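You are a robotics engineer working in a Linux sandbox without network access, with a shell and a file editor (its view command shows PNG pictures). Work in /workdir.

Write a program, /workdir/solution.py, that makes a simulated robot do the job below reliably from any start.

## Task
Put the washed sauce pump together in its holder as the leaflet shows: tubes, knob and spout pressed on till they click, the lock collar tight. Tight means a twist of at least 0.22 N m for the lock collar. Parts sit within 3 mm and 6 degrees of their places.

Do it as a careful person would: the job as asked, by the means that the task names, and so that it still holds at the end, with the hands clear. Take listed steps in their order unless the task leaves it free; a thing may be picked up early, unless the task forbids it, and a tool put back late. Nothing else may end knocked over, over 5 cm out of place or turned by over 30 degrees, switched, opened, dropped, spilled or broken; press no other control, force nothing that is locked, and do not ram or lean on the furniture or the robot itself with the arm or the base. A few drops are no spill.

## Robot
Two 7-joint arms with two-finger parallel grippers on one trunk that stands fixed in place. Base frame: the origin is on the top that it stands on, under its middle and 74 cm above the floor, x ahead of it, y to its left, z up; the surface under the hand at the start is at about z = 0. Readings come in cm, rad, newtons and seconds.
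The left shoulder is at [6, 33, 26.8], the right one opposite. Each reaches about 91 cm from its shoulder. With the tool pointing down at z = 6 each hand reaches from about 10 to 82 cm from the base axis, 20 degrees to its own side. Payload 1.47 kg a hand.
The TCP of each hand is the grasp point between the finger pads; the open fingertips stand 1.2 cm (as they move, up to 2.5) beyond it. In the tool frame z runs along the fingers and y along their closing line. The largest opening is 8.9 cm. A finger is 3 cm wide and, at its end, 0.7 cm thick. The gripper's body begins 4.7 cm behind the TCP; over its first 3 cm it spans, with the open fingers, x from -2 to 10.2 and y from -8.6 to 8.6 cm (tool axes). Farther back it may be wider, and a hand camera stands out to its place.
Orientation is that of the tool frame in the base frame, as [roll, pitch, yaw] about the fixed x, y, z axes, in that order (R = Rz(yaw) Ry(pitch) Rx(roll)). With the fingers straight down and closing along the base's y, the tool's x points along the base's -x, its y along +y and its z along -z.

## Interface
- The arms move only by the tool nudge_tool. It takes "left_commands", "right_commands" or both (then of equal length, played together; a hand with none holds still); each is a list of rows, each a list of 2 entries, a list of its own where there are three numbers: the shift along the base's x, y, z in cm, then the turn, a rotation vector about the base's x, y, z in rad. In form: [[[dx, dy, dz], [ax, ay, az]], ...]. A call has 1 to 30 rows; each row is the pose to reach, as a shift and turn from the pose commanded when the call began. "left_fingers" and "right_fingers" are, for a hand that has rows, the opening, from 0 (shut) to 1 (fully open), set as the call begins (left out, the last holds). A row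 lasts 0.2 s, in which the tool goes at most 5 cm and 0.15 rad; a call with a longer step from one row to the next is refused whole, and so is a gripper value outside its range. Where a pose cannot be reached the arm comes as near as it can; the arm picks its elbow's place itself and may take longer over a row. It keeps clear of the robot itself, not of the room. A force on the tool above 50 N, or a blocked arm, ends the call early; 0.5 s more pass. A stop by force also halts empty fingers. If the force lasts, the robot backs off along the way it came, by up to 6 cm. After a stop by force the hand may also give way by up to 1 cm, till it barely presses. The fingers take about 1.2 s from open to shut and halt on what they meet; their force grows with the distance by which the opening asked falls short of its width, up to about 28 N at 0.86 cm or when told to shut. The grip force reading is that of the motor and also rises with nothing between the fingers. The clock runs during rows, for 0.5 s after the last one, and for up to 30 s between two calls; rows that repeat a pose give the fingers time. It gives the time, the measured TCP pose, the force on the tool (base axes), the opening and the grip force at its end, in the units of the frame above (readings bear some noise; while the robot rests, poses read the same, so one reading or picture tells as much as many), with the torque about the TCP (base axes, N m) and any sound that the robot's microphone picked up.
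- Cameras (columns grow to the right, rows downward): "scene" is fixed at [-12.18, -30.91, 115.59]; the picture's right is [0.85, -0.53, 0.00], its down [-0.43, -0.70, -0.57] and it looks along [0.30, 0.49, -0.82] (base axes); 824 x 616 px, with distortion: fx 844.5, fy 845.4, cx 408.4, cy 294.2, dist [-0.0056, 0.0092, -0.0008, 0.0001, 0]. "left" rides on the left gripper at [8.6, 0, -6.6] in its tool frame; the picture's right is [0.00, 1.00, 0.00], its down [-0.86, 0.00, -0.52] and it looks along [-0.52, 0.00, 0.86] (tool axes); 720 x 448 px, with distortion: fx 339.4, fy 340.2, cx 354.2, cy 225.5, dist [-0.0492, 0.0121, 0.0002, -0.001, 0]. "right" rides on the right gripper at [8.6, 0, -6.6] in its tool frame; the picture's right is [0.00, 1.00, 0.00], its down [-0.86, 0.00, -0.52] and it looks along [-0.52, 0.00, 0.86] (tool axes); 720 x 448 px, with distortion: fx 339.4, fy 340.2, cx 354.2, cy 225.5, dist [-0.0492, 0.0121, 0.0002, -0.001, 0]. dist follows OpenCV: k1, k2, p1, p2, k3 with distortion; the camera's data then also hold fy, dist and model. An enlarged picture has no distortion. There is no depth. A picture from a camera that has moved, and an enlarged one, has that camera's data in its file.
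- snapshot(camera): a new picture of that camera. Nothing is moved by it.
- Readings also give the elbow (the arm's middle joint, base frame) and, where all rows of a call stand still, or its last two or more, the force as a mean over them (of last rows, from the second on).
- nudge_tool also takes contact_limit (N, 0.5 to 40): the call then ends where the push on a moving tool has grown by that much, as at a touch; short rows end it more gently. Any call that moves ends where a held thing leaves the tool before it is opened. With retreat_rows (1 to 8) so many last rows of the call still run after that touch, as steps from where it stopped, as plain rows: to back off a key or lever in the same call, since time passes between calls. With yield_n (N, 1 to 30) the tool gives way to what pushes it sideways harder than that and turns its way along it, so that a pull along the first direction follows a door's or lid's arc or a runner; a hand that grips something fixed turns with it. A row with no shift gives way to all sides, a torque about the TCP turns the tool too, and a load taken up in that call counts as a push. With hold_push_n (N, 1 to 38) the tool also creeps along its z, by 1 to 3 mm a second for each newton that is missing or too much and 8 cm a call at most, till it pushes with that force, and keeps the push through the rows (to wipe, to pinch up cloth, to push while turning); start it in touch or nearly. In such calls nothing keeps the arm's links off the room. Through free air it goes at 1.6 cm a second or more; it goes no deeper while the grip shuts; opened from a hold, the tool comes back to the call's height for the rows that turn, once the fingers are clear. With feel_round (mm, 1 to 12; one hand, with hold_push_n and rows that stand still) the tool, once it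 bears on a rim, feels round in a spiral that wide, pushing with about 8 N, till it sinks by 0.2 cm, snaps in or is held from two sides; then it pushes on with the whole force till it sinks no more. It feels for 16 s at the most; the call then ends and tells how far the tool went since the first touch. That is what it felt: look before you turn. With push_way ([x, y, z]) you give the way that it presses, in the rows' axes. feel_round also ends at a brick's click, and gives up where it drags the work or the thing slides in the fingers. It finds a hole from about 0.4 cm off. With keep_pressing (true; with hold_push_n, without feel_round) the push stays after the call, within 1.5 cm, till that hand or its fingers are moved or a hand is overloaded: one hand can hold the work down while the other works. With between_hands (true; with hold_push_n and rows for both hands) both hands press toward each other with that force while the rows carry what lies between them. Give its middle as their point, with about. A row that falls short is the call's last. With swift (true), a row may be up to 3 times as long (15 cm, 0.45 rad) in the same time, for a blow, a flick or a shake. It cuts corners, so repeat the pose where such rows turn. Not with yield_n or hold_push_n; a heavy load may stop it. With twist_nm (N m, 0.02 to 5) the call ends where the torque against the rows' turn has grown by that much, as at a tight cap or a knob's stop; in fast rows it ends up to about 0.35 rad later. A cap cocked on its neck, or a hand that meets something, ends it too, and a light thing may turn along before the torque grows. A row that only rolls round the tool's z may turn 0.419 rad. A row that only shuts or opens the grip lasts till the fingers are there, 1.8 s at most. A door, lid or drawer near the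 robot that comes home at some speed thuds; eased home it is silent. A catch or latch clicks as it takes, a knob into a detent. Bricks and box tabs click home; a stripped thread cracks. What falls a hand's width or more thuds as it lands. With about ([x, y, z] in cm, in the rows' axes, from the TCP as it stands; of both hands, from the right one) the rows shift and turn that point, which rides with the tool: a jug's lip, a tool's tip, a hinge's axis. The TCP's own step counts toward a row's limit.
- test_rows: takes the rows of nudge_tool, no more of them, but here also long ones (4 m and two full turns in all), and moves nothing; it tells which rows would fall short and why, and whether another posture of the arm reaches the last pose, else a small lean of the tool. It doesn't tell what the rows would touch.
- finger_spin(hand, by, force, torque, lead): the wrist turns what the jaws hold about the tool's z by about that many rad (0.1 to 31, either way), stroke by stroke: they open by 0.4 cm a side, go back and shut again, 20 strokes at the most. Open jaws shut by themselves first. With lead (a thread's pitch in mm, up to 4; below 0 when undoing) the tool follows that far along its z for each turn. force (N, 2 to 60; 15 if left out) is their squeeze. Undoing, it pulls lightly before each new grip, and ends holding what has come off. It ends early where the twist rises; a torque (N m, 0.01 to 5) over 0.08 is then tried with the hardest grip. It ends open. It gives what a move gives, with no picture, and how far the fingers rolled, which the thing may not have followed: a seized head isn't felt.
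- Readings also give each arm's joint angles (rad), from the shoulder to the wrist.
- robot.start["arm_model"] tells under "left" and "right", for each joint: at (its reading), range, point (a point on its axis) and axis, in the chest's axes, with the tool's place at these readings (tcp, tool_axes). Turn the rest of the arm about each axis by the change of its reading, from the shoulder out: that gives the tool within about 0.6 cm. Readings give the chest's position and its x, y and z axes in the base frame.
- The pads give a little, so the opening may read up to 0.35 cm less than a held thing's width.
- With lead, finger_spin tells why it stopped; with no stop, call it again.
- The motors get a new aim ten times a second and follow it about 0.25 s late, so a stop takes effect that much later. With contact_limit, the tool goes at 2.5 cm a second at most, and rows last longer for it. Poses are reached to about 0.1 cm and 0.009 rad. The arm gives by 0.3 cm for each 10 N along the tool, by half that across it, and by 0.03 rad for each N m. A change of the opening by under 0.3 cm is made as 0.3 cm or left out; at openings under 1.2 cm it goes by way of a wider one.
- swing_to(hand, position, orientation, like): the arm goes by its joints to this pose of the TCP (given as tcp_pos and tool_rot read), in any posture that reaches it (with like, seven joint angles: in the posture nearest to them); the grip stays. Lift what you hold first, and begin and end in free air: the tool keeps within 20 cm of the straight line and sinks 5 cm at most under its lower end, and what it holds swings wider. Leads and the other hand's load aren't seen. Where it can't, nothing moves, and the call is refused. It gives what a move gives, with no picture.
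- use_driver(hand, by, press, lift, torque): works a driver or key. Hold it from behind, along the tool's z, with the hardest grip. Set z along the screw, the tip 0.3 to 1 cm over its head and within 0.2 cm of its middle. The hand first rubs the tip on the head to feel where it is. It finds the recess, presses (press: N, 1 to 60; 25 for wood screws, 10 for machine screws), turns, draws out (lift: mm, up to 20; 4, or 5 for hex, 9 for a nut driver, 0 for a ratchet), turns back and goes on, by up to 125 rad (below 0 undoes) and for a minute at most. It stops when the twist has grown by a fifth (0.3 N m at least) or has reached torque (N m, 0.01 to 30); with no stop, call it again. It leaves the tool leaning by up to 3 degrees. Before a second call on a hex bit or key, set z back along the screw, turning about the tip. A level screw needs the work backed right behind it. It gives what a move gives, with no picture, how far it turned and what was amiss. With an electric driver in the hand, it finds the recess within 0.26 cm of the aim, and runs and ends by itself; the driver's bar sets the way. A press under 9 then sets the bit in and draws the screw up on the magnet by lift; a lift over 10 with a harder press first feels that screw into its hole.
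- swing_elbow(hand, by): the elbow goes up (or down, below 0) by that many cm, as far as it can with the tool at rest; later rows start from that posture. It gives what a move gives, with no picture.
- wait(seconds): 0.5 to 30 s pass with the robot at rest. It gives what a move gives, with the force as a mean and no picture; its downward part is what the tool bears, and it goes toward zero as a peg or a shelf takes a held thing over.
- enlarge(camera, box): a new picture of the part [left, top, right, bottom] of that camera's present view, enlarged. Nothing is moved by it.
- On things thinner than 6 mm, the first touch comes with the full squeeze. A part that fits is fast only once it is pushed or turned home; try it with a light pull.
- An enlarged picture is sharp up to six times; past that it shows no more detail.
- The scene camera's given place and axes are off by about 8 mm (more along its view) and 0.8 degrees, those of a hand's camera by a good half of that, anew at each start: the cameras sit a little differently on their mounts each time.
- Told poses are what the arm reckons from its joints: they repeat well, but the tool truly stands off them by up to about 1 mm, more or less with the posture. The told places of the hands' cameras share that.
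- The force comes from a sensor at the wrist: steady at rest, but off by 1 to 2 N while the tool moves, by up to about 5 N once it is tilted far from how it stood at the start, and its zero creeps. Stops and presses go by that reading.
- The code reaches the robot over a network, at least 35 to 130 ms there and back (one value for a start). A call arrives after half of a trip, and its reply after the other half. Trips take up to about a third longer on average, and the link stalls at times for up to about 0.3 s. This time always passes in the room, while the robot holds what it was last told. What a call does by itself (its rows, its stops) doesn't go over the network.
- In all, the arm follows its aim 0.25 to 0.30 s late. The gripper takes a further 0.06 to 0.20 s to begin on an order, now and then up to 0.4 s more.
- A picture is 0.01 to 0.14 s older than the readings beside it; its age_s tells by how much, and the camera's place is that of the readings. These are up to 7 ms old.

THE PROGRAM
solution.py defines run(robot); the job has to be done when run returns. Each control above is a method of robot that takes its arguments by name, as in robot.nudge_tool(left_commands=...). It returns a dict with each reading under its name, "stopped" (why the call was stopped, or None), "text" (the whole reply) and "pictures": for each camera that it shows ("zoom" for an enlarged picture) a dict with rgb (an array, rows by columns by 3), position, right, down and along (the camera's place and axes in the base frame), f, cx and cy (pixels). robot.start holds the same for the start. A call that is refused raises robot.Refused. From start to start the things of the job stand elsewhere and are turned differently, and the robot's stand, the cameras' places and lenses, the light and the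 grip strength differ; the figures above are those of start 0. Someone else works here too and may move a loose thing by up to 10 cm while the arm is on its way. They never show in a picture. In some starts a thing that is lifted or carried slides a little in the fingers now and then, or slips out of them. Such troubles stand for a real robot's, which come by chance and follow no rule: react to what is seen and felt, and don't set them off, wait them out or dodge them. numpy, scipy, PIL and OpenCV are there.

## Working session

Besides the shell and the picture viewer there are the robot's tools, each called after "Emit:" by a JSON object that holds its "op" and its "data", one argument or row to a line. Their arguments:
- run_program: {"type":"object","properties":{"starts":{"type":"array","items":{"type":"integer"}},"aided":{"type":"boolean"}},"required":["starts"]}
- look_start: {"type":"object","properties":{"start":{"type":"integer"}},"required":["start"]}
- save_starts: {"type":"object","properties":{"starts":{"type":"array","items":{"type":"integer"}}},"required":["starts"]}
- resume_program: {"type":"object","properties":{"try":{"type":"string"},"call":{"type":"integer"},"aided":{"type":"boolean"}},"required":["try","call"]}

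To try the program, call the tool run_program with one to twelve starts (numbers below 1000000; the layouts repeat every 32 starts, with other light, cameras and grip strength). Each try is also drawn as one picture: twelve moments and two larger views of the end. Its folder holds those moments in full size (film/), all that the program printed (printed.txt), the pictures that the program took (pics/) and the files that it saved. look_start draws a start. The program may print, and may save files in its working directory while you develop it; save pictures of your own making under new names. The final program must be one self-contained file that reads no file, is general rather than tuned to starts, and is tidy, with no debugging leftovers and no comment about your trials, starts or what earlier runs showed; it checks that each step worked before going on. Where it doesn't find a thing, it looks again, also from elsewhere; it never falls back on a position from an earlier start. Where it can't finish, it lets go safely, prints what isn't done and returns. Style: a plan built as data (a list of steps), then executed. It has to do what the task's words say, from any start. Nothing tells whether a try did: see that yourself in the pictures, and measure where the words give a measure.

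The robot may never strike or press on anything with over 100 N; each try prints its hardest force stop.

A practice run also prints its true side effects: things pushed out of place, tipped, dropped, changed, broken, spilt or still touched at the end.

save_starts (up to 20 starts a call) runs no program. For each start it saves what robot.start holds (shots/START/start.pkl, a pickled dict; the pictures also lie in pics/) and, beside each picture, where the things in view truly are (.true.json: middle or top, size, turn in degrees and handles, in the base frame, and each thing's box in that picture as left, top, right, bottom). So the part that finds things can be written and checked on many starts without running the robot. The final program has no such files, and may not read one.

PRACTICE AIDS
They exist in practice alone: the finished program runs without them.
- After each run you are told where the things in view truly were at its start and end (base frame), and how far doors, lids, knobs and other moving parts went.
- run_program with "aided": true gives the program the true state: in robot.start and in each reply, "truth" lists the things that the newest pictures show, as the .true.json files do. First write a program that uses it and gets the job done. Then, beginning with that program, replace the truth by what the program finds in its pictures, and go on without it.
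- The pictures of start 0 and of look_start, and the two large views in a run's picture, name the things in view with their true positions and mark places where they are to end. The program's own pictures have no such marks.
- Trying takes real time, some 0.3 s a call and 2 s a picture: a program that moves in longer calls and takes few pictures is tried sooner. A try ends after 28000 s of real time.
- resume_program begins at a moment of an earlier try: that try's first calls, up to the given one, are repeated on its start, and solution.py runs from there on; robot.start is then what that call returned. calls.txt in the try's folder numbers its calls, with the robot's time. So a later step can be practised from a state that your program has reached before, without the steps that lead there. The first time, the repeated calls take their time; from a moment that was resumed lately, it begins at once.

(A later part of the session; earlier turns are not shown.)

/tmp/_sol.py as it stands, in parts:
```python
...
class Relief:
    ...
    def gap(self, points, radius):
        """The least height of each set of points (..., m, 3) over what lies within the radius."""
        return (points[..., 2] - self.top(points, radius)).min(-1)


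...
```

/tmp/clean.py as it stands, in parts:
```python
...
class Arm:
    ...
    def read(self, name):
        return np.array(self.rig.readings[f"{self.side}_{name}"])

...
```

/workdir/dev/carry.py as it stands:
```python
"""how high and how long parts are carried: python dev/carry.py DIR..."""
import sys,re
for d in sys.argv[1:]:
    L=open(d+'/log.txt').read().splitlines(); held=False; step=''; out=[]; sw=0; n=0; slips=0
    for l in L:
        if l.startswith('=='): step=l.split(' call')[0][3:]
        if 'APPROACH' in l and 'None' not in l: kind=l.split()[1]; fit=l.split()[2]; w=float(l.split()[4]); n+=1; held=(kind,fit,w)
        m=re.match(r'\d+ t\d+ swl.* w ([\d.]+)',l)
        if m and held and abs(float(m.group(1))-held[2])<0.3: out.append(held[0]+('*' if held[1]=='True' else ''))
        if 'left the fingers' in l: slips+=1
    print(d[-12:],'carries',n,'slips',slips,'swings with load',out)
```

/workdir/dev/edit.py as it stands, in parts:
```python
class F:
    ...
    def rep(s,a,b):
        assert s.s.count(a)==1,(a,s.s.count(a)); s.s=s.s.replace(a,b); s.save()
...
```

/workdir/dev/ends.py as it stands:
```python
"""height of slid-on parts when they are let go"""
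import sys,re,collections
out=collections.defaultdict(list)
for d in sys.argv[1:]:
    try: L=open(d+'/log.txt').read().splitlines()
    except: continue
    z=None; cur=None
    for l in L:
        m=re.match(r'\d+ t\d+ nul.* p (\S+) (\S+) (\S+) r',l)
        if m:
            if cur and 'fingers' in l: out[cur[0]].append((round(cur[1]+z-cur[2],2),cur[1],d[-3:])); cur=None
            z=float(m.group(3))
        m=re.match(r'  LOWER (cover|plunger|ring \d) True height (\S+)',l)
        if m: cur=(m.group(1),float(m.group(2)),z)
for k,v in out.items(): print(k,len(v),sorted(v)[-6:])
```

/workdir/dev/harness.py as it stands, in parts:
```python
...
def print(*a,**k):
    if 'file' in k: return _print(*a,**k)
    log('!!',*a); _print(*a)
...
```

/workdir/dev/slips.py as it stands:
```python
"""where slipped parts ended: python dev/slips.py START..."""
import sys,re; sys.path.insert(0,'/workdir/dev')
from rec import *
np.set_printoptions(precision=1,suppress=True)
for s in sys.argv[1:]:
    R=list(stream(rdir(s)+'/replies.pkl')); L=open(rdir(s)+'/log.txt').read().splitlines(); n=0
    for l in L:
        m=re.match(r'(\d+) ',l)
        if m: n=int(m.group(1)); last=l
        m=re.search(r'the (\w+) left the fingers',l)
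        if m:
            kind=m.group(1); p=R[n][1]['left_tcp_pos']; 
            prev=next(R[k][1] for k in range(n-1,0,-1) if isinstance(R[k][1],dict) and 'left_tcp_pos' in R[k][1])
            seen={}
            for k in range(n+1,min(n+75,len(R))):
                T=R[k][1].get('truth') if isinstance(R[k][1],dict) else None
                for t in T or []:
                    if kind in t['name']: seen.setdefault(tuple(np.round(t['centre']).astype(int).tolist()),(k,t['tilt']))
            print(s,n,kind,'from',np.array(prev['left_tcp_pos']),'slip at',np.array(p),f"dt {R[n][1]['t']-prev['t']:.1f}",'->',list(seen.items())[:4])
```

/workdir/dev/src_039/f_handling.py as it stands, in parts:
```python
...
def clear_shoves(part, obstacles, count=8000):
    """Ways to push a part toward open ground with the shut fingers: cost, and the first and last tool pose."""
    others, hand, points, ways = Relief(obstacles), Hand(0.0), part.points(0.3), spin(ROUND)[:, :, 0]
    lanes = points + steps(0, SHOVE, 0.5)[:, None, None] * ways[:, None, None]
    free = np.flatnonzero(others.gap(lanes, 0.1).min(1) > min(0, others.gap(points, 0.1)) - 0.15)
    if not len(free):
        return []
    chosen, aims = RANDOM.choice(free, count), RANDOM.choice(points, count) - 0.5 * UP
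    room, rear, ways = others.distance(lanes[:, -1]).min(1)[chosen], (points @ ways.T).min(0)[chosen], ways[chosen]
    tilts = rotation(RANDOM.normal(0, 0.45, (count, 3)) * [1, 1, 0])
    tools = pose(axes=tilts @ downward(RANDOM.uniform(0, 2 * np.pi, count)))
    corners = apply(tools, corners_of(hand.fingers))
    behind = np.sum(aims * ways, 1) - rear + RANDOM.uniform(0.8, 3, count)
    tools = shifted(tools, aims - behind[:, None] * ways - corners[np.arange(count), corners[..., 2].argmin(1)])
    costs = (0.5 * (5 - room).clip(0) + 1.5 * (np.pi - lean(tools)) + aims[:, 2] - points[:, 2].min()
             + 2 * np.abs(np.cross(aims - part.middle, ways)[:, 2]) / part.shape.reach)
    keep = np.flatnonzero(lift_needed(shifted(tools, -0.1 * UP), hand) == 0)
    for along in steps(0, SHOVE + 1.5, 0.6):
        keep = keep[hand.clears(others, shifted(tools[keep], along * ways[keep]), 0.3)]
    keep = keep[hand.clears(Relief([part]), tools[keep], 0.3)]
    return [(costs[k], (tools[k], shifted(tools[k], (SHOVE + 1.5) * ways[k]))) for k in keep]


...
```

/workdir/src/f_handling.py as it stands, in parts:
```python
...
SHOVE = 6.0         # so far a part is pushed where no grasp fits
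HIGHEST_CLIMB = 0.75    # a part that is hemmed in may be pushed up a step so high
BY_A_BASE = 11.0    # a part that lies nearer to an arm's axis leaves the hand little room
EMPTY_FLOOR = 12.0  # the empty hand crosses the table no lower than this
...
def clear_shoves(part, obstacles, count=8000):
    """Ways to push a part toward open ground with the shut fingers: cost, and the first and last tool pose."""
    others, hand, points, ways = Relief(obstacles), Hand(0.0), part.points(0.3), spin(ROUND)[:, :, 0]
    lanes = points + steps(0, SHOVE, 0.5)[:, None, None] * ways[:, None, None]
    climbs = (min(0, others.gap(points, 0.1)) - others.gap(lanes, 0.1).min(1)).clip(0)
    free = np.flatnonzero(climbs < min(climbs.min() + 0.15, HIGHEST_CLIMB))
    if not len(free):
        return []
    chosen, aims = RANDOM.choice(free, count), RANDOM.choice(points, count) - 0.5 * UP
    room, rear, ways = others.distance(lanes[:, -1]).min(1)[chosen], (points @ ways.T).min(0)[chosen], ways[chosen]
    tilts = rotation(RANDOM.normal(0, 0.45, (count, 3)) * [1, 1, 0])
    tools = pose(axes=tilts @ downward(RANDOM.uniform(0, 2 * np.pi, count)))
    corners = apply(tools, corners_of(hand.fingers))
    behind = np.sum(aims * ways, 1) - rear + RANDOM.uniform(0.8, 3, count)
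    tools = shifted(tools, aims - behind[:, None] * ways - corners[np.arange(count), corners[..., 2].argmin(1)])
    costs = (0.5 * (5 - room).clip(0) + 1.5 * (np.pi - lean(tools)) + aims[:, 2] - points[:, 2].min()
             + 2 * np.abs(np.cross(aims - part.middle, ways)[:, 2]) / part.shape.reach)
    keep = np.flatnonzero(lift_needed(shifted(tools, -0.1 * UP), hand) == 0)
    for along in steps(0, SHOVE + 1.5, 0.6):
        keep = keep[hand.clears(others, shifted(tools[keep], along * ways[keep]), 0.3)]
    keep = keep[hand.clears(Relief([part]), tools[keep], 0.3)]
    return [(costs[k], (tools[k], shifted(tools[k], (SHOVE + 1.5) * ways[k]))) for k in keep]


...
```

```bash
cd /workdir; grep -n "SEARCH barrel\|APPROACH\|limit=7" runs/043_start210/log.txt | cut -c1-170 | head -60
```

```text
42:  SEARCH barrel 0.60 [47.97  3.91  2.06] lean 87.0 err [ 0.07  0.01 -0.04] tilt 87
43:  APPROACH barrel False None
48:59 t542 nul 25 limit=7 p 44.88 3.67 4.05 r -3.11 -0.077 2.796 F 0.5 -0.6 0.1 M 0.03 0.08 -0.01 w 0.0  
93:  SEARCH barrel 0.56 [48.54  6.67  2.06] lean 87.0 err [0.04 0.07 0.06] tilt 87
94:  APPROACH barrel False None
99:123 t621 nul 25 limit=7 p 47.33 1.89 3.42 r -3.103 0.623 -3.011 F 0.1 0.2 0.3 M -0.03 0.05 -0.04 w 0.0 row 10: touch 
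140:  SEARCH barrel 0.56 [48.29  8.3   2.05] lean 87.0 err [0.09 0.   0.05] tilt 87
141:  APPROACH barrel False None
146:181 t700 nul 25 limit=7 p 48.98 6.64 5.57 r 2.627 0.044 2.92 F 1.1 1.3 3.5 M 0.0 0.04 -0.01 w 0.0  
186:  SEARCH barrel 0.59 [48.19  2.29  2.05] lean 87.0 err [ 0.09 -0.01  0.05] tilt 87
187:  APPROACH barrel False None
192:239 t777 nul 25 limit=7 p 45.14 2.29 4.14 r 2.951 -0.006 3.121 F 1.0 -5.9 -0.6 M -0.11 0.05 -0.06 w 0.0  
233:  SEARCH barrel 0.55 [48.31  7.93  2.05] lean 87.0 err [0.11 0.03 0.05] tilt 87
234:  APPROACH barrel False None
239:297 t853 nul 25 limit=7 p 47.95 1.98 4.34 r -3.091 0.208 3.039 F 0.8 -1.5 0.8 M 0.01 0.06 -0.01 w 0.0 row 11: touch 
282:  SEARCH barrel 0.56 [48.07  8.23  2.05] lean 87.0 err [0.07 0.03 0.05] tilt 87
283:  APPROACH barrel False None
288:358 t934 nul 25 limit=7 p 47.14 6.54 6.07 r 2.876 0.618 -2.363 F 0.4 0.2 0.6 M -0.07 0.06 0.0 w 0.0  
331:  SEARCH barrel 0.56 [48.55  5.55  2.06] lean 87.0 err [0.05 0.05 0.06] tilt 87
332:  APPROACH barrel False None
337:416 t1014 nul 25 limit=7 p 47.66 6.23 3.47 r 3.04 0.543 2.88 F 0.1 -0.2 0.5 M 0.03 0.05 -0.01 w 0.0  
378:  SEARCH barrel 0.56 [48.8  12.45  2.06] lean 87.0 err [0.1  0.05 0.06] tilt 87
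379:  APPROACH barrel False None
384:474 t1092 nul 25 limit=7 p 48.33 10.18 5.24 r 2.731 0.276 -3.061 F 1.2 -1.6 1.3 M -0.05 0.03 -0.03 w 0.0 row 23: touch 
423:  SEARCH barrel 0.52 [48.92 16.69  2.05] lean 87.0 err [ 0.02 -0.01  0.05] tilt 87
424:  APPROACH barrel False None
427:  APPROACH tube False w 1.6 open 3.6 tilt 0
447:  APPROACH barrel False None
451:550 t1189 nul 25 limit=7 p 46.4 10.65 4.26 r -3.051 -0.133 -2.494 F 0.3 -1.6 0.2 M -0.01 0.07 -0.02 w 0.0 row 11: touch 
498:  SEARCH barrel 0.51 [48.92 16.72  2.06] lean 87.0 err [0.02 0.02 0.06] tilt 87
499:  APPROACH barrel False None
503:616 t1267 nul 25 limit=7 p 46.93 10.46 3.95 r 2.913 0.173 1.367 F 0.3 -0.7 0.3 M 0.04 0.07 -0.02 w 0.0 row 9: touch 
543:  SEARCH barrel 0.53 [48.93 16.71  2.05] lean 87.0 err [0.03 0.01 0.05] tilt 87
544:  APPROACH barrel False None
548:674 t1344 nul 25 limit=7 p 47.28 10.56 4.29 r 3.058 -0.686 0.008 F 0.1 -1.2 0.5 M 0.0 0.08 -0.03 w 0.0 row 8: touch 
594:  SEARCH barrel 0.53 [48.91 16.7   2.05] lean 87.0 err [0.01 0.   0.05] tilt 87
595:  APPROACH barrel False None
599:740 t1424 nul 25 limit=7 p 47.26 10.46 4.15 r -2.946 0.445 2.461 F 0.6 0.0 0.2 M 0.0 0.06 -0.05 w 0.0 row 10: touch 
639:  SEARCH barrel 0.53 [48.94 16.73  2.05] lean 87.0 err [0.04 0.03 0.05] tilt 87
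640:  APPROACH barrel False None
645:799 t1511 nul 25 limit=7 p 48.14 10.27 3.83 r 2.718 0.166 -3.129 F 0.0 -2.6 -0.3 M -0.11 -0.02 -0.02 w 0.0 row 10: touch 
685:  SEARCH barrel 0.46 [49.09 16.68  2.06] lean 87.0 err [ 0.19 -0.02  0.06] tilt 87
686:  APPROACH barrel False None
690:856 t1581 nul 25 limit=7 p 47.6 10.34 3.93 r -3.094 0.516 2.288 F 0.3 -0.3 0.6 M 0.0 0.07 -0.05 w 0.0 row 6: touch 
736:  SEARCH barrel 0.52 [48.93 16.71  2.06] lean 87.0 err [0.03 0.01 0.06] tilt 87
737:  APPROACH barrel False None
742:923 t1672 nul 25 limit=7 p 47.91 10.09 4.15 r 2.707 0.126 2.735 F 0.7 -1.4 0.8 M -0.07 0.07 -0.03 w 0.0 row 9: touch 
782:  SEARCH barrel 0.52 [48.9  16.7   2.06] lean 87.0 err [ 0.1  -0.    0.06] tilt 87
783:  APPROACH barrel False None
787:980 t1746 nul 25 limit=7 p 47.76 10.31 3.73 r -2.688 -0.192 -0.928 F 0.0 -2.1 0.4 M -0.05 0.08 -0.03 w 0.0 row 11: touch 
827:  SEARCH barrel 0.52 [48.89 16.69  2.05] lean 87.0 err [ 0.09 -0.01  0.05] tilt 87
828:  APPROACH barrel False None
832:1037 t1822 nul 25 limit=7 p 47.24 10.35 4.23 r 2.904 0.038 1.351 F 0.3 -1.3 0.6 M -0.05 0.08 -0.04 w 0.0 row 12: touch 
880:  SEARCH barrel 0.52 [48.87 16.7   2.06] lean 87.0 err [ 0.07 -0.    0.06] tilt 87
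881:  APPROACH barrel False None
887:1106 t1907 nul 25 limit=7 p 47.72 10.33 3.93 r -3.087 0.131 2.529 F 0.4 -1.1 1.1 M 0.0 0.06 -0.03 w 0.0 row 7: touch 
927:  SEARCH barrel 0.52 [48.9  16.69  2.05] lean 87.0 err [ 0.1  -0.01  0.05] tilt 87
928:  APPROACH barrel False None
933:1165 t1994 nul 25 limit=7 p 47.81 10.12 3.81 r 2.62 0.305 2.902 F 0.7 -0.8 0.0 M -0.09 0.06 -0.02 w 0.0 row 9: touch 
978:  SEARCH barrel 0.53 [49.01 16.65  2.06] lean 87.0 err [0.01 0.05 0.06] tilt 87
```

```bash
cd /workdir && python - <<'E'
import sys; sys.path.insert(0,'dev')
from edit import F
f=F('f_handling.py')
f.rep('''    climbs = (min(0, others.gap(points, 0.1)) - others.gap(lanes, 0.1).min(1)).clip(0)
    free = np.flatnonzero(climbs < min(climbs.min() + 0.15, HIGHEST_CLIMB))
''','''    free = np.flatnonzero(others.gap(lanes, 0.1).min(1) > min(0, others.gap(points, 0.1)) - 0.15)
''')
f.rep('''HIGHEST_CLIMB = 0.75    # a part that is hemmed in may be pushed up a step so high
''','')
E
diff -r src dev/src_039 | head -120; bash dev/build.sh; cat dev/sum.py dev/fin.py
```

```text
diff -r src/c_arm.py dev/src_039/c_arm.py
267d266
<         """Tool poses as shifts and turns from the commanded pose, with turns counted on beyond half a circle."""
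269,272c268
<         turns = turn_between(self.aim, path)
<         beyond = np.cumsum(np.linalg.norm(np.diff(turns, axis=0, prepend=0), axis=1) > np.pi) % 2 == 1
<         turns[beyond] -= 2 * np.pi * unit(turns[beyond])
<         return np.stack([path[:, :3, 3] - self.aim[:3, 3], turns], 1).tolist()
---
>         return np.stack([path[:, :3, 3] - self.aim[:3, 3], turn_between(self.aim, path)], 1).tolist()
diff -r src/d_vision.py dev/src_039/d_vision.py
197,204d196
< def fit_from(starts, thing, *arguments, **options):
<     """Like fit, but tried from several poses."""
<     tries = [Thing(thing.kind, start) for start in starts]
<     qualities = [fit(tried, *arguments, **options) for tried in tries]
<     thing.T = tries[np.argmax(qualities)].T
<     return max(qualities)
< 
< 
207,208c199,203
<     turns = steps(-0.24, 0.24, 0.06) if thing.kind == "spout" else np.zeros(1)
<     return fit_from(thing.T @ pose(axes=spin(turns)), thing, *arguments)
---
>     turns = steps(-0.24, 0.24, 0.06) if thing.kind == "spout" else [0.0]
>     tries = [Thing(thing.kind, thing.T @ pose(axes=spin(turn))) for turn in turns]
>     qualities = [fit(tried, *arguments) for tried in tries]
>     thing.T = tries[np.argmax(qualities)].T
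>     return max(qualities)
diff -r src/g_building.py dev/src_039/g_building.py
14d13
< OFF_DISTANCE = 0.14         # so far the barrel's top may be off its distance from the tube for the cover to go on
149,150c148,149
<     def measure_guide(self, name, view, leans=(0.0,)):
<         """Fits the foot or a part that is built in to a picture, from these leans along the foot."""
---
>     def measure_guide(self, name, view):
>         """Fits the foot or a part that is built in to a picture."""
153,155c152
<         seen, others = Thing(thing.kind, thing.T), scene.things(without=thing)
<         others += [self.arm.held] if self.arm.load else []
<         starts = turned(thing.T, np.outer(leans, scene.foot.T[:3, 0]), thing.T[:3, 3])
---
>         seen, others = Thing(thing.kind, thing.T), [*scene.things(without=thing), self.arm.held]
157c154
<         if fit_from(starts, seen, [view], slack, shift + 8 * tilt, others, pivot=thing.T[:3, 3]) > 0.3:
---
>         if fit(seen, [view], slack, shift + 8 * tilt, others, pivot=thing.T[:3, 3]) > 0.3:
306,309d302
<         if self.arm.load and self.height(step) > 0.45:
<             self.lift_off(step)
<             self.misses[step] += 1
<             raise Trouble("it did not go all the way down")
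312,339d304
< 
<     def bridge(self, step):
<         """Slides on a part that joins the barrel to the tube."""
<         if step.part not in self.scene.built:
<             self.true_up()
<         self.slide_on(step)
< 
<     def true_up(self):
<         """Stands the barrel, which can lean a little on its snap, so that its top is at its distance from the tube."""
<         arm, scene, width = self.arm, self.scene, FITTING["barrel"][0]
<         barrel, foot, (across, along, _) = scene.parts["barrel"], scene.seat("barrel")[:3, 3], scene.foot.T[:3, :3].T
<         top = foot + barrel.shape.solids[0].high[2] * UP
<         grip = pose(top + (tip(width) - 0.8) * UP, scene.foot.T[:3, :3] @ downward(WORK_YAW))
<         for _ in range(4):
<             if not arm.go(shifted(grip, 4.5 * UP), Relief(scene.things()), [grip], EMPTY_FLOOR, width + 1.6):
<                 raise Trouble("the arm found no way to the pump")
<             view = scene.picture(barrel.points(1.0), scene.parts["tube"].points(1.0))
<             self.measure_guide("tube", view)
<             self.measure_guide("barrel", view, steps(-0.06, 0.06, 0.03))
<             error = (self.aside("barrel", top[2]) - self.aside("tube", top[2])) @ along
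<             if abs(error) < OFF_DISTANCE:
<                 return
<             if not arm.sink(shifted(grip, self.aside("barrel", top[2])), 0.4, 4):
<                 arm.fingers(width - SQUEEZE)
<                 leans = steps(0, error / (top - foot)[2], 0.006)[1:]
<                 arm.run([turned(arm.aim, part * across, foot) for part in leans], contact_limit=6)
<                 arm.fingers(width + 1.6)
<             arm.rise(4.5)
diff -r src/h_plan.py dev/src_039/h_plan.py
16c16
<     Step("cover", "bridge", onto=(("tube", 4.1), ("barrel", 2.0)), home=1.0, peek=(-5, 0, -3)),
---
>     Step("cover", "slide_on", onto=(("tube", 4.1), ("barrel", 2.0)), home=1.0, peek=(-5, 0, -3)),
"""summary of runs: python dev/sum.py START..."""
import sys,re,glob
for s in sys.argv[1:]:
    d=sorted(glob.glob(f'/workdir/runs/*_start{s}'))[-1]; L=open(d+'/log.txt').read().splitlines()
    print('#####',s,d.split('/')[-1]); step=''; out=[]
    for l in L:
        if l.startswith('=='): step=l.split(' call')[0][3:]; n=l.split('call ')[1].split()[0]
        m=re.match(r'(\d+) ',l)
        if m: n=m.group(1)
        if l.startswith(('!!','CRASH','END')) or 'REFUSED' in l: out.append(f'[{n}] {l[:150]}')
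        elif l.startswith('  LOWER') and 'False' in l: out.append(f'[{n}] {l.strip()}')
        elif 'passed its limit' in l or 'blocked' in l: out.append(f'[{n}] {step}: '+re.sub(r'.* w [\d.]+ ','',l)[:90])
        elif "'heard'" in l and 'snap' not in l: out.append(f'[{n}] {step}: '+l[l.index('{'):][:90])
        elif "'heard'" in l: out.append(f"[{n}] {step} snap F "+' '.join(l.split(' F ')[1].split()[:3]))
    print('\n'.join(out)); print('moves:',sum('APPROACH' in l and 'False' in l for l in L),'searches:',sum('SEARCH' in l for l in L),'last',L[-2][:20])
"""last true poses of the parts at the pump, relative to their places: python dev/fin.py START..."""
import sys; sys.path.insert(0,'/workdir/dev')
from rec import *
for s in sys.argv[1:]:
    last={}; foot=None
    for n,r in enumerate(stream(rdir(s)+'/replies.pkl')):
        T=(r if n==0 else r[1]); T=T.get('truth') if isinstance(T,dict) else None
        for t in T or []:
            if t['name']=='valve foot' and foot is None: foot=np.array([round(t['centre'][0]),round(t['centre'][1]*2)/2,0])
        for t in T or []:
            if foot is not None and np.linalg.norm((t['centre']-foot)[:2])<8 and t['centre'][2]>2:
                k=t['name'].split()[-1]; k+=str(int(t['centre'][2]>14.3)) if k=='ring' else str(int(t['centre'][1]<foot[1])) if k=='ball' else ''
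                last[k]=(n,np.array(t['centre'])-foot,t['yaw'],t['tilt'])
    print('#',s,' | '.join(f"{k}@{n} {c[0]:.1f},{c[1]:.1f},{c[2]:.1f} t{t}"+(f' y{y:.0f}' if k in('cover','spout','foot') else '') for k,(n,c,y,t) in last.items() if 'ball' not in k))
```

Emit:
{"op": "run_program", "data": {
  "starts": [211,212,213,214,215,216],
  "aided": true
}}

```text
start 211: the program ran to its end; ended at 1282 s after 812 calls; force stops 0; side effects: none; picture: runs/044_start211/film.png
truly, at the start (base frame, cm): valve ball middle [32.9, -8.9, 0.7], turned 159.0 degrees; valve ball middle [25.3, 19.6, 1.5], turned -27.0 degrees; return spring middle [19.1, 1.3, 2.3], turned 159.0 degrees; plunger middle [53.7, 28.0, 5.0], turned -95.0 degrees; pump cover middle [43.0, 1.1, 1.6], turned -96.0 degrees; portion ring middle [16.3, 13.5, 0.6], turned -93.0 degrees; portion ring middle [19.8, -15.8, 0.6], turned 142.0 degrees; pump barrel middle [31.4, 35.6, 2.1], turned 66.0 degrees; outlet tube middle [44.5, 17.5, 6.8], turned -90.0 degrees; lock collar middle [24.9, -22.2, 0.9], turned -95.0 degrees; red knob middle [18.7, -7.5, 1.5], turned -120.0 degrees; swivel spout middle [41.8, -19.1, 1.6], turned -77.0 degrees; brass rinse nozzle middle [40.0, -41.5, 1.8], turned -90.0 degrees; grey wash jet middle [45.0, -41.5, 1.8], turned -90.0 degrees; grey wash jet middle [35.0, -41.5, 1.8], turned -90.0 degrees; valve foot middle [30.0, 1.5, 2.3], turned -90.0 degrees
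truly, at the end (base frame, cm): plunger middle [30.2, 3.5, 13.6], turned 101.0 degrees; pump cover middle [30.1, 1.5, 10.9], turned -92.0 degrees; portion ring middle [30.2, 3.5, 14.8], turned 169.0 degrees; portion ring middle [30.2, 3.5, 13.6], turned 141.0 degrees; pump barrel middle [30.1, 3.5, 7.6], turned -54.0 degrees; outlet tube middle [30.1, -1.5, 8.6], turned 69.0 degrees; lock collar middle [30.2, 3.5, 12.2], turned -106.0 degrees; red knob middle [30.2, 3.5, 18.9], turned -121.0 degrees; swivel spout middle [30.1, -4.3, 14.8], turned -90.0 degrees; valve foot middle [30.1, 1.5, 2.3], turned -90.0 degrees; sauce pump leaflet middle [60.5, 1.1, 13.3], turned -86.0 degrees; wide wash arm middle [23.5, -70.5, 1.2], turned -90.0 degrees
press on (tube): the tube left the fingers
press on (spout): the spout left the fingers
the pump is put together

start 212: the program ran to its end; ended at 1043 s after 727 calls; force stops 0; side effects: none; picture: runs/044_start212/film.png
truly, at the start (base frame, cm): valve ball middle [11.3, 3.7, 0.7], turned 71.0 degrees; valve ball middle [45.0, -7.9, 0.7], turned -19.0 degrees; return spring middle [38.8, 12.1, 2.3], turned -4.0 degrees; plunger middle [37.5, -7.1, 5.0], turned 115.0 degrees; pump cover middle [39.3, -15.0, 1.4], turned -174.0 degrees; portion ring middle [34.0, -14.7, 0.6], turned -1.0 degrees; portion ring middle [40.1, -17.9, 0.6], turned 143.0 degrees; pump barrel middle [38.6, 34.6, 2.1], turned 39.0 degrees; outlet tube middle [44.5, 17.5, 6.8], turned -90.0 degrees; lock collar middle [30.2, -32.5, 0.9], turned -97.0 degrees; red knob middle [37.2, -29.7, 1.5], turned 92.0 degrees; swivel spout middle [18.7, 3.6, 1.6], turned 64.0 degrees; sauce pump leaflet middle [61.8, 0.7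, 13.3], turned -90.0 degrees; valve foot middle [30.0, 1.5, 2.3], turned -90.0 degrees; grey wash jet middle [35.0, -41.5, 1.8], turned -90.0 degrees; brass rinse nozzle middle [30.0, -41.5, 1.8], turned -90.0 degrees
truly, at the end (base frame, cm): plunger middle [30.2, 3.6, 13.6], turned 103.0 degrees; pump cover middle [30.1, 1.5, 10.9], turned -93.0 degrees; portion ring middle [30.2, 3.6, 14.8], turned -4.0 degrees; portion ring middle [30.2, 3.6, 13.6], turned -39.0 degrees; pump barrel middle [30.1, 3.6, 7.6], turned -138.0 degrees; outlet tube middle [30.0, -1.5, 8.6], turned 89.0 degrees; lock collar middle [30.1, 3.6, 12.2], turned 93.0 degrees; red knob middle [30.2, 3.6, 18.9], turned 2.0 degrees; swivel spout middle [30.0, -4.3, 14.8], turned -90.0 degrees; valve foot middle [30.0, 1.5, 2.3], turned -91.0 degrees; wide wash arm middle [23.5, -70.5, 1.2], turned -90.0 degrees; sauce pump leaflet middle [61.8, 0.7, 13.3], turned -90.0 degrees
lay ready (cover): the fingers did not shut on the cover
drop in (spring): it would not go on
the pump is put together

start 213: the program ran to its end; ended at 1218 s after 799 calls; force stops 0; side effects: none; picture: runs/044_start213/film.png
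truly, at the start (base frame, cm): valve ball middle [8.1, 9.6, 0.7], turned -80.0 degrees; valve ball middle [16.3, -0.3, 0.7], turned -137.0 degrees; return spring middle [25.8, 26.6, 3.1], turned 27.0 degrees; plunger middle [32.9, 26.3, 5.8], turned 72.0 degrees; pump cover middle [39.2, 11.8, 1.6], turned -107.0 degrees; portion ring middle [11.8, 4.6, 0.6], turned 82.0 degrees; portion ring middle [35.3, -9.5, 0.6], turned 121.0 degrees; pump barrel middle [41.3, 39.6, 2.1], turned 141.0 degrees; outlet tube middle [39.5, 22.5, 6.8], turned -90.0 degrees; lock collar middle [9.9, -11.3, 0.9], turned -108.0 degrees; red knob middle [41.2, -10.2, 1.5], turned 95.0 degrees; swivel spout middle [23.6, -14.0, 1.6], turned -152.0 degrees; sauce pump leaflet middle [56.4, 6.5, 13.3], turned -90.0 degrees; valve foot middle [25.0, 6.5, 2.3], turned -90.0 degrees; grey wash jet middle [40.0, -36.5, 1.8], turned -90.0 degrees; brass rinse nozzle middle [35.0, -36.5, 1.8], turned -90.0 degrees
truly, at the end (base frame, cm): plunger middle [25.2, 8.5, 13.6], turned 56.0 degrees; pump cover middle [25.1, 6.4, 10.9], turned -92.0 degrees; portion ring middle [25.2, 8.5, 13.6], turned 101.0 degrees; portion ring middle [25.2, 8.5, 14.8], turned 64.0 degrees; pump barrel middle [25.1, 8.5, 7.6], turned 3.0 degrees; outlet tube middle [25.1, 3.5, 8.6], turned 165.0 degrees; lock collar middle [25.1, 8.5, 12.2], turned -127.0 degrees; red knob middle [25.2, 8.5, 18.9], turned 141.0 degrees; swivel spout middle [25.1, 0.7, 14.8], turned -90.0 degrees; valve foot middle [25.1, 6.5, 2.3], turned -90.0 degrees; sauce pump leaflet middle [56.4, 6.5, 13.3], turned -90.0 degrees; wide wash arm middle [18.5, -65.5, 1.2], turned -90.0 degrees
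press on (barrel): the barrel left the fingers
slide on (plunger): the plunger left the fingers
the pump is put together

start 214: the program ran to its end; ended at 1166 s after 749 calls; force stops 0; side effects: none; picture: runs/044_start214/film.png
truly, at the start (base frame, cm): valve ball middle [32.0, 12.4, 0.7], turned 20.0 degrees; valve ball middle [29.0, 23.2, 1.5], turned -62.0 degrees; return spring middle [15.2, 21.2, 1.2], turned -95.0 degrees; plunger middle [38.1, -8.4, 5.0], turned -111.0 degrees; pump cover middle [23.0, -10.7, 0.4], turned 177.0 degrees; portion ring middle [33.3, 6.4, 0.6], turned 88.0 degrees; portion ring middle [41.9, 5.5, 0.6], turned 3.0 degrees; pump barrel middle [32.5, 38.1, 2.1], turned -32.0 degrees; outlet tube middle [39.5, 22.5, 6.8], turned -90.0 degrees; lock collar middle [5.1, 20.0, 0.9], turned -58.0 degrees; red knob middle [12.2, 7.2, 1.5], turned 146.0 degrees; swivel spout middle [9.3, -2.3, 1.6], turned 91.0 degrees; sauce pump leaflet middle [55.2, 6.9, 13.3], turned -92.0 degrees; grey wash jet middle [40.0, -36.5, 1.8], turned -90.0 degrees; valve foot middle [25.0, 6.5, 2.3], turned -90.0 degrees; brass rinse nozzle middle [35.0, -36.5, 1.8], turned -90.0 degrees
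truly, at the end (base frame, cm): plunger middle [25.1, 8.6, 13.6], turned 75.0 degrees; pump cover middle [25.1, 6.5, 10.9], turned -92.0 degrees; portion ring middle [25.1, 8.5, 13.6], turned -138.0 degrees; portion ring middle [25.1, 8.5, 14.8], turned 61.0 degrees; pump barrel middle [25.1, 8.6, 7.6], turned -17.0 degrees; outlet tube middle [25.1, 3.5, 8.6], turned 90.0 degrees; lock collar middle [25.1, 8.6, 12.2], turned 119.0 degrees; red knob middle [25.1, 8.6, 18.9], turned 8.0 degrees; swivel spout middle [25.0, 0.8, 14.8], turned -90.0 degrees; valve foot middle [25.1, 6.5, 2.3], turned -90.0 degrees; sauce pump leaflet middle [55.2, 6.9, 13.3], turned -92.0 degrees; wide wash arm middle [18.5, -65.5, 1.2], turned -90.0 degrees
lay ready (ring 1): the ring left the fingers
the pump is put together

start 215: the program ran to its end; ended at 1193 s after 782 calls; force stops 0; side effects: none; picture: runs/044_start215/film.png
truly, at the start (base frame, cm): valve ball middle [10.9, 50.9, 0.7], turned 155.0 degrees; valve ball middle [38.6, 33.7, 0.7], turned -30.0 degrees; return spring middle [29.1, 64.8, 2.3], turned -77.0 degrees; plunger middle [26.3, 19.2, 5.0], turned 93.0 degrees; pump cover middle [22.0, 51.1, 1.1], turned -91.0 degrees; portion ring middle [28.6, 41.2, 0.6], turned 171.0 degrees; portion ring middle [16.6, 24.6, 0.6], turned 141.0 degrees; pump barrel middle [34.5, 39.0, 2.0], turned -111.0 degrees; outlet tube middle [44.5, 47.5, 6.8], turned -90.0 degrees; lock collar middle [19.0, 40.4, 0.9], turned 6.0 degrees; red knob middle [34.8, 14.4, 1.5], turned 141.0 degrees; swivel spout middle [31.2, 3.2, 1.6], turned 138.0 degrees; brass rinse nozzle middle [40.0, -11.5, 1.8], turned -90.0 degrees; grey wash jet middle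 [35.0, -11.5, 1.8], turned -90.0 degrees; grey wash jet middle [45.0, -11.5, 1.8], turned -90.0 degrees; sauce pump leaflet middle [59.4, 18.2, 13.3], turned -87.0 degrees
truly, at the end (base frame, cm): plunger middle [30.1, 33.6, 13.6], turned 19.0 degrees; pump cover middle [30.1, 31.5, 10.9], turned -91.0 degrees; portion ring middle [30.1, 33.6, 14.8], turned -161.0 degrees; portion ring middle [30.1, 33.7, 13.6], turned 31.0 degrees; pump barrel middle [30.1, 33.6, 7.6], turned 16.0 degrees; outlet tube middle [30.1, 28.6, 8.6], turned 180.0 degrees; lock collar middle [30.1, 33.6, 12.2], turned -170.0 degrees; red knob middle [30.1, 33.6, 18.9], turned 52.0 degrees; swivel spout middle [30.1, 25.8, 14.8], turned -90.0 degrees; valve foot middle [30.1, 31.6, 2.3], turned -90.0 degrees; sauce pump leaflet middle [59.4, 18.2, 13.3], turned -87.0 degrees
clear foot (the foot): the barrel left the fingers
slide on (ring 2): the ring left the fingers
the pump is put together

start 216: the program ran to its end; ended at 1428 s after 928 calls; force stops 1, the hardest at 50 N; side effects: none; picture: runs/044_start216/film.png
truly, at the start (base frame, cm): valve ball middle [43.7, 34.9, 0.7], turned -91.0 degrees; valve ball middle [38.8, 19.9, 1.5], turned 12.0 degrees; return spring middle [24.2, 34.1, 2.3], turned 11.0 degrees; plunger middle [34.5, -10.2, 5.0], turned 71.0 degrees; pump cover middle [14.6, 10.1, 0.4], turned 63.0 degrees; portion ring middle [44.3, 9.7, 0.6], turned 166.0 degrees; portion ring middle [46.0, -16.8, 0.6], turned 7.0 degrees; pump barrel middle [42.2, 3.2, 2.8], turned -80.0 degrees; outlet tube middle [44.5, 17.5, 6.8], turned -90.0 degrees; lock collar middle [33.1, -17.1, 0.9], turned 86.0 degrees; red knob middle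 [38.8, -27.2, 1.5], turned -17.0 degrees; swivel spout middle [17.0, -6.5, 1.6], turned 54.0 degrees; sauce pump leaflet middle [59.6, 1.0, 13.3], turned -89.0 degrees; valve foot middle [30.0, 1.5, 2.3], turned -90.0 degrees; brass rinse nozzle middle [40.0, -41.5, 1.8], turned -90.0 degrees; grey wash jet middle [45.0, -41.5, 1.8], turned -90.0 degrees
truly, at the end (base frame, cm): plunger middle [30.1, 3.5, 13.6], turned 73.0 degrees; pump cover middle [30.1, 1.5, 10.9], turned -92.0 degrees; portion ring middle [30.2, 3.5, 14.8], turned -164.0 degrees; portion ring middle [30.2, 3.5, 13.6], turned 66.0 degrees; pump barrel middle [30.1, 3.5, 7.6], turned 165.0 degrees; outlet tube middle [30.1, -1.5, 8.6], turned 132.0 degrees; lock collar middle [30.1, 3.5, 12.2], turned 79.0 degrees; red knob middle [30.1, 3.5, 18.9], turned 163.0 degrees; swivel spout middle [30.1, -4.3, 14.8], turned -90.0 degrees; valve foot middle [30.1, 1.5, 2.3], turned -90.0 degrees; sauce pump leaflet middle [59.6, 1.0, 13.3], turned -89.0 degrees; wide wash arm middle [23.5, -70.5, 1.2], turned -90.0 degrees
lay ready (barrel): the barrel left the fingers
lay ready (spring): the spring left the fingers
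lay ready (spout): the spout left the fingers
press on (tube): the tube does not sit in the fingers as it should
press on (tube): the tube is not where it was
the pump is put together
```

```bash
cd /workdir && cp -r src dev/src_044 && python dev/sum.py 211 212 213 214 215 216 | cut -c1-170; python dev/carry.py runs/044*; python dev/ends.py runs/044*
```

```text
##### 211 044_start211
[212] press_on barrel snap F -0.5 -0.4 11.0
[230] press_on tube: {'heard': 'thud'}
[230] !! press on (tube): the tube left the fingers
[364] press_on tube snap F 0.8 -0.6 23.8
[621] press_on knob snap F -1.5 2.9 18.0
[639] !! press on (spout): the spout left the fingers
[803] press_on spout snap F -1.3 0.8 14.0
[812] !! the pump is put together
[812] END cpu 121
moves: 8 searches: 13 last !! the pump is put t
##### 212 044_start212
[146] !! lay ready (cover): the fingers did not shut on the cover
[254] press_on barrel snap F -0.8 -1.8 17.2
[290] press_on tube snap F -0.8 -0.7 27.4
[328] LOWER spring False height 8.52 held [29.85  3.71] trim [-0.23  0.05  0.  ]
[349] LOWER spring False height 8.51 held [30.23  3.92] trim [0.15 0.02 0.  ]
[370] LOWER spring False height 8.59 held [29.88  4.12] trim [-0.21  0.46  0.  ]
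[371] !! drop in (spring): it would not go on
[658] press_on knob snap F -0.7 2.4 26.9
[718] press_on spout snap F 0.7 -0.2 23.2
[727] !! the pump is put together
[727] END cpu 73
moves: 3 searches: 12 last !! the pump is put t
##### 213 044_start213
[215] !! press on (barrel): the barrel left the fingers
[345] press_on barrel snap F 0.3 0.6 17.0
[378] press_on tube snap F -2.8 2.0 25.4
[423] !! slide on (plunger): the plunger left the fingers
[740] press_on knob snap F -0.5 -0.2 31.5
[790] press_on spout snap F 0.0 -0.6 28.2
[799] !! the pump is put together
[799] END cpu 87
moves: 6 searches: 13 last !! the pump is put t
##### 214 044_start214
[164] 164 swing_to REFUSED it found no way there; nothing moved
[203] !! lay ready (ring 1): the ring left the fingers
[361] press_on barrel snap F 0.5 -0.8 22.5
[395] press_on tube snap F -1.2 1.0 21.1
[683] press_on knob snap F -0.2 1.4 17.6
[740] press_on spout snap F 1.0 0.4 30.3
[749] !! the pump is put together
[749] END cpu 77
moves: 7 searches: 12 last !! the pump is put t
##### 215 044_start215
[67] !! clear foot (the foot): the barrel left the fingers
[348] press_on barrel snap F 0.9 -0.4 19.7
[385] press_on tube snap F 0.3 0.2 26.0
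[594] !! slide on (ring 2): the ring left the fingers
[720] press_on knob snap F -0.8 1.1 29.5
[773] press_on spout snap F 1.2 1.6 26.7
[782] !! the pump is put together
[782] END cpu 80
moves: 7 searches: 13 last !! the pump is put t
##### 216 044_start216
[126] !! lay ready (barrel): the barrel left the fingers
[213] !! lay ready (spring): the spring left the fingers
[282] lay_ready spout: {'heard': 'thud'}
[282] !! lay ready (spout): the spout left the fingers
[420] press_on barrel: row 3: the force on the tool passed its limit at 50 N (the readings ar {'heard': 'snap'}
[441] !! press on (tube): the tube does not sit in the fingers as it should
[451] !! press on (tube): the tube is not where it was
[542] press_on tube snap F -0.2 -0.5 28.1
[836] LOWER knob False height 1.14 held [30.46  3.63] trim [ 0.32 -0.14  0.  ]
[870] press_on knob snap F -1.8 1.4 25.5
[919] press_on spout snap F -0.7 -0.3 28.3
[928] !! the pump is put together
[928] END cpu 114
moves: 6 searches: 17 last !! the pump is put t
044_start211 carries 22 slips 2 swings with load []
044_start212 carries 16 slips 0 swings with load []
044_start213 carries 20 slips 2 swings with load []
044_start214 carries 19 slips 1 swings with load ['barrel', 'collar', 'collar']
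044_start215 carries 20 slips 2 swings with load ['barrel', 'cover', 'barrel*']
044_start216 carries 19 slips 3 swings with load []
plunger 6 [(-0.04, -0.04, '211'), (-0.04, -0.04, '212'), (-0.04, -0.04, '215'), (-0.02, -0.02, '213'), (-0.01, -0.01, '216'), (0.0, 0.0, '214')]
cover 6 [(-0.1, -0.1, '214'), (-0.03, -0.03, '213'), (-0.02, -0.02, '215'), (0.05, 0.05, '211'), (0.07, 0.7, '216'), (0.08, 0.9, '212')]
ring 1 6 [(-0.01, -0.01, '212'), (0.02, 0.02, '215'), (0.04, 0.04, '211'), (0.04, 0.04, '216'), (0.05, 0.05, '213'), (0.06, 1.55, '214')]
ring 2 6 [(-0.05, -0.05, '215'), (0.03, 0.03, '212'), (0.04, 0.04, '216'), (0.05, 0.05, '211'), (0.06, 0.06, '213'), (0.14, 0.65, '214')]
```

```bash
cd /workdir && cat src/[a-z]_*.py > /tmp/clean.py && python -m pyflakes /tmp/clean.py; awk 'length>120{print FILENAME": "FNR": "length}' /tmp/clean.py; wc /tmp/clean.py; python - <<'E'
import ast,re,collections
s=open('/tmp/clean.py').read(); t=ast.parse(s)
names=[]
for n in ast.walk(t):
    if isinstance(n,(ast.FunctionDef,ast.ClassDef)): names.append(n.name)
for n in t.body:
    if isinstance(n,ast.Assign):
        for x in ast.walk(n.targets[0]):
            if isinstance(x,ast.Name): names.append(x.id)
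for n in ast.walk(t):
    if isinstance(n,ast.Attribute) and isinstance(n.ctx,ast.Store): names.append(n.attr)
print([n for n in set(names) if len(re.findall(r'\b'+n+r'\b',s))<2])
print(re.findall(r'.*(?:truth|open\(|pickle|start \d|trial|debug|TEST).*',s))
E
```

```text
  2429  15242 124095 /tmp/clean.py
['__str__']
[]
python3.13: No module named pyflakes
```

```bash
cd /workdir && for s in 211 213 214 215 216; do grep -B2 "left the fingers" runs/044_start$s/log.txt | grep -v "^--" | cut -c1-190; done; python dev/slips.py 211 213 214 215 216 | cut -c1-220
```

```text
228 t348 nul 2  p 44.58 17.52 13.82 r -3.136 0.0 1.307 F -0.3 0.0 -0.9 M 0.02 -0.04 -0.01 w 1.6  
230 t351 nul 29  p 36.96 6.11 24.05 r -3.138 -0.003 -0.192 F -0.1 0.1 0.2 M -0.01 0.0 -0.01 w 0.64 row 14: the held thing left the tool {'heard': 'thud'}
!! press on (tube): the tube left the fingers
637 t1013 nul 2  p 41.26 -16.29 5.91 r 3.141 0.004 -1.335 F -0.3 -0.2 -0.8 M 0.05 -0.03 0.0 w 2.82  
639 t1015 nul 23  p 36.89 -12.24 15.4 r 3.14 0.002 -1.391 F 0.0 0.1 -0.8 M 0.02 0.02 -0.01 w 1.82 row 9: the held thing left the tool 
!! press on (spout): the spout left the fingers
213 t340 nul 2  p 33.88 41.4 12.99 r 3.135 0.005 -0.789 F 0.3 -0.3 -1.2 M 0.05 0.04 0.0 w 3.51  
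215 t342 nul 30  p 34.02 40.82 17.85 r 3.14 0.002 -0.798 F -0.1 0.0 0.3 M 0.0 -0.02 0.0 w 2.55 row 4: the held thing left the tool 
!! press on (barrel): the barrel left the fingers
421 t628 nul 2  p 33.0 26.44 13.04 r 3.141 -0.003 -1.311 F 0.0 -0.3 1.6 M 0.08 -0.08 0.01 w 0.96  
423 t630 nul 17  p 32.81 24.78 15.74 r -3.14 -0.002 -1.328 F -0.4 -0.4 0.5 M 0.04 -0.07 0.01 w 0.0 row 3: the held thing left the tool 
!! slide on (plunger): the plunger left the fingers
201 t326 nul 2  p 33.32 6.4 5.4 r -3.138 0.002 1.574 F -0.2 -0.2 -0.1 M 0.02 -0.02 0.0 w 2.6  
203 t329 nul 24  p 30.9 -6.09 8.43 r -3.138 0.002 0.497 F -0.3 -0.3 0.0 M 0.05 -0.02 0.01 w 1.61 row 11: the held thing left the tool 
!! lay ready (ring 1): the ring left the fingers
66 t115 nul 1 fingers=0.29 p 36.32 38.8 3.7 r -2.857 0.454 2.897 F 0.2 -0.6 0.6 M 0.05 0.1 0.02 w 3.53  
67 t117 nul 2  p 36.25 38.83 6.24 r -2.857 0.454 2.897 F 1.0 0.4 1.5 M 0.05 -0.02 0.0 w 2.61 row 2: the held thing left the tool 
!! clear foot (the foot): the barrel left the fingers
592 t946 nul 2  p 42.11 3.75 5.22 r 3.14 -0.003 0.783 F -0.1 0.4 0.0 M -0.06 -0.03 0.01 w 2.57  
594 t948 nul 30  p 42.18 7.65 11.34 r 3.138 -0.009 0.548 F -0.5 0.9 -0.2 M -0.14 -0.09 0.01 w 1.58 row 9: the held thing left the tool 
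!! slide on (ring 2): the ring left the fingers
124 t187 nul 2  p 42.27 2.86 6.1 r -3.138 0.637 -1.327 F -1.2 -0.4 -2.0 M 0.11 -0.13 -0.1 w 3.59  
126 t190 nul 30  p 41.13 0.95 11.18 r -2.927 0.596 -1.138 F -0.8 -0.3 -1.0 M 0.11 -0.09 -0.06 w 2.57 row 7: the held thing left the tool 
!! lay ready (barrel): the barrel left the fingers
212 t322 nul 30  p 31.94 35.35 6.83 r 3.044 0.139 -0.483 F -0.1 0.1 -0.2 M -0.01 -0.03 0.01 w 2.54  
213 t324 nul 30  p 33.53 35.48 6.83 r -3.136 0.164 -0.07 F 0.1 -0.1 -0.2 M 0.02 0.0 -0.01 w 1.52 row 7: the held thing left the tool 
!! lay ready (spring): the spring left the fingers
280 t418 nul 2  p 15.45 -8.5 5.82 r 3.141 -0.002 -2.719 F -0.1 0.2 -0.3 M -0.03 -0.02 -0.01 w 2.81  
282 t424 nul 30  p 16.12 -3.94 11.1 r 3.14 -0.003 0.319 F 0.0 0.0 -0.1 M -0.02 0.01 0.01 w 1.79 row 27: the held thing left the tool {'heard': 'thud'}
!! lay ready (spout): the spout left the fingers
211 230 tube from [44.6 17.5 13.8] slip at [37.   6.1 24.1] dt 3.3 -> [((46, 8, 2), (231, 88)), ((46, 8, 4), (290, 88)), ((42, 33, 11), (292, 95)), ((41, 36, 3), (293, 95))]
211 639 spout from [ 41.3 -16.3   5.9] slip at [ 36.9 -12.2  15.4] dt 2.8 -> [((39, -4, 2), (640, 180)), ((39, -3, 2), (708, 179)), ((39, -3, 4), (709, 179)), ((19, -11, 3), (711, 174))]
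213 215 barrel from [33.9 41.4 13. ] slip at [34.  40.8 17.9] dt 1.5 -> [((29, 40, 2), (216, 87)), ((29, 40, 4), (279, 87)), ((38, 41, 3), (281, 87)), ((38, 41, 2), (285, 87))]
213 423 plunger from [33.  26.4 13. ] slip at [32.8 24.8 15.7] dt 1.2 -> [((33, 26, 6), (424, 0)), ((33, 26, 8), (490, 0)), ((25, 8, 20), (492, 0)), ((25, 8, 19), (496, 0))]
214 203 ring from [33.3  6.4  5.4] slip at [30.9 -6.1  8.4] dt 3.2 -> [((10, -14, 2), (204, 180)), ((30, -4, 1), (204, 0)), ((42, 6, 1), (204, 0)), ((30, -4, 3), (269, 0))]
215 67 barrel from [36.3 38.8  3.7] slip at [36.2 38.8  6.2] dt 1.5 -> [((36, 40, 2), (68, 87)), ((36, 40, 5), (139, 87)), ((36, 40, 32), (141, 60))]
215 594 ring from [42.1  3.8  5.2] slip at [42.2  7.7 11.3] dt 2.4 -> [((30, 34, 6), (595, 0)), ((40, 5, 1), (595, 0)), ((30, 34, 14), (595, 0)), ((40, 5, 3), (668, 0))]
216 126 barrel from [42.3  2.9  6.1] slip at [41.1  0.9 11.2] dt 2.3 -> [((43, 6, 3), (127, 90)), ((43, 6, 5), (187, 90)), ((23, -14, 7), (189, 0)), ((23, -14, 6), (192, 2))]
216 213 spring from [31.9 35.4  6.8] slip at [33.5 35.5  6.8] dt 1.8 -> [((31, 36, 2), (214, 0))]
216 282 spout from [15.4 -8.5  5.8] slip at [16.1 -3.9 11.1] dt 6.2 -> [((18, -4, 2), (283, 180)), ((18, -4, 4), (346, 178)), ((39, 13, 18), (348, 131)), ((45, 35, 17), (349, 89))]
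```

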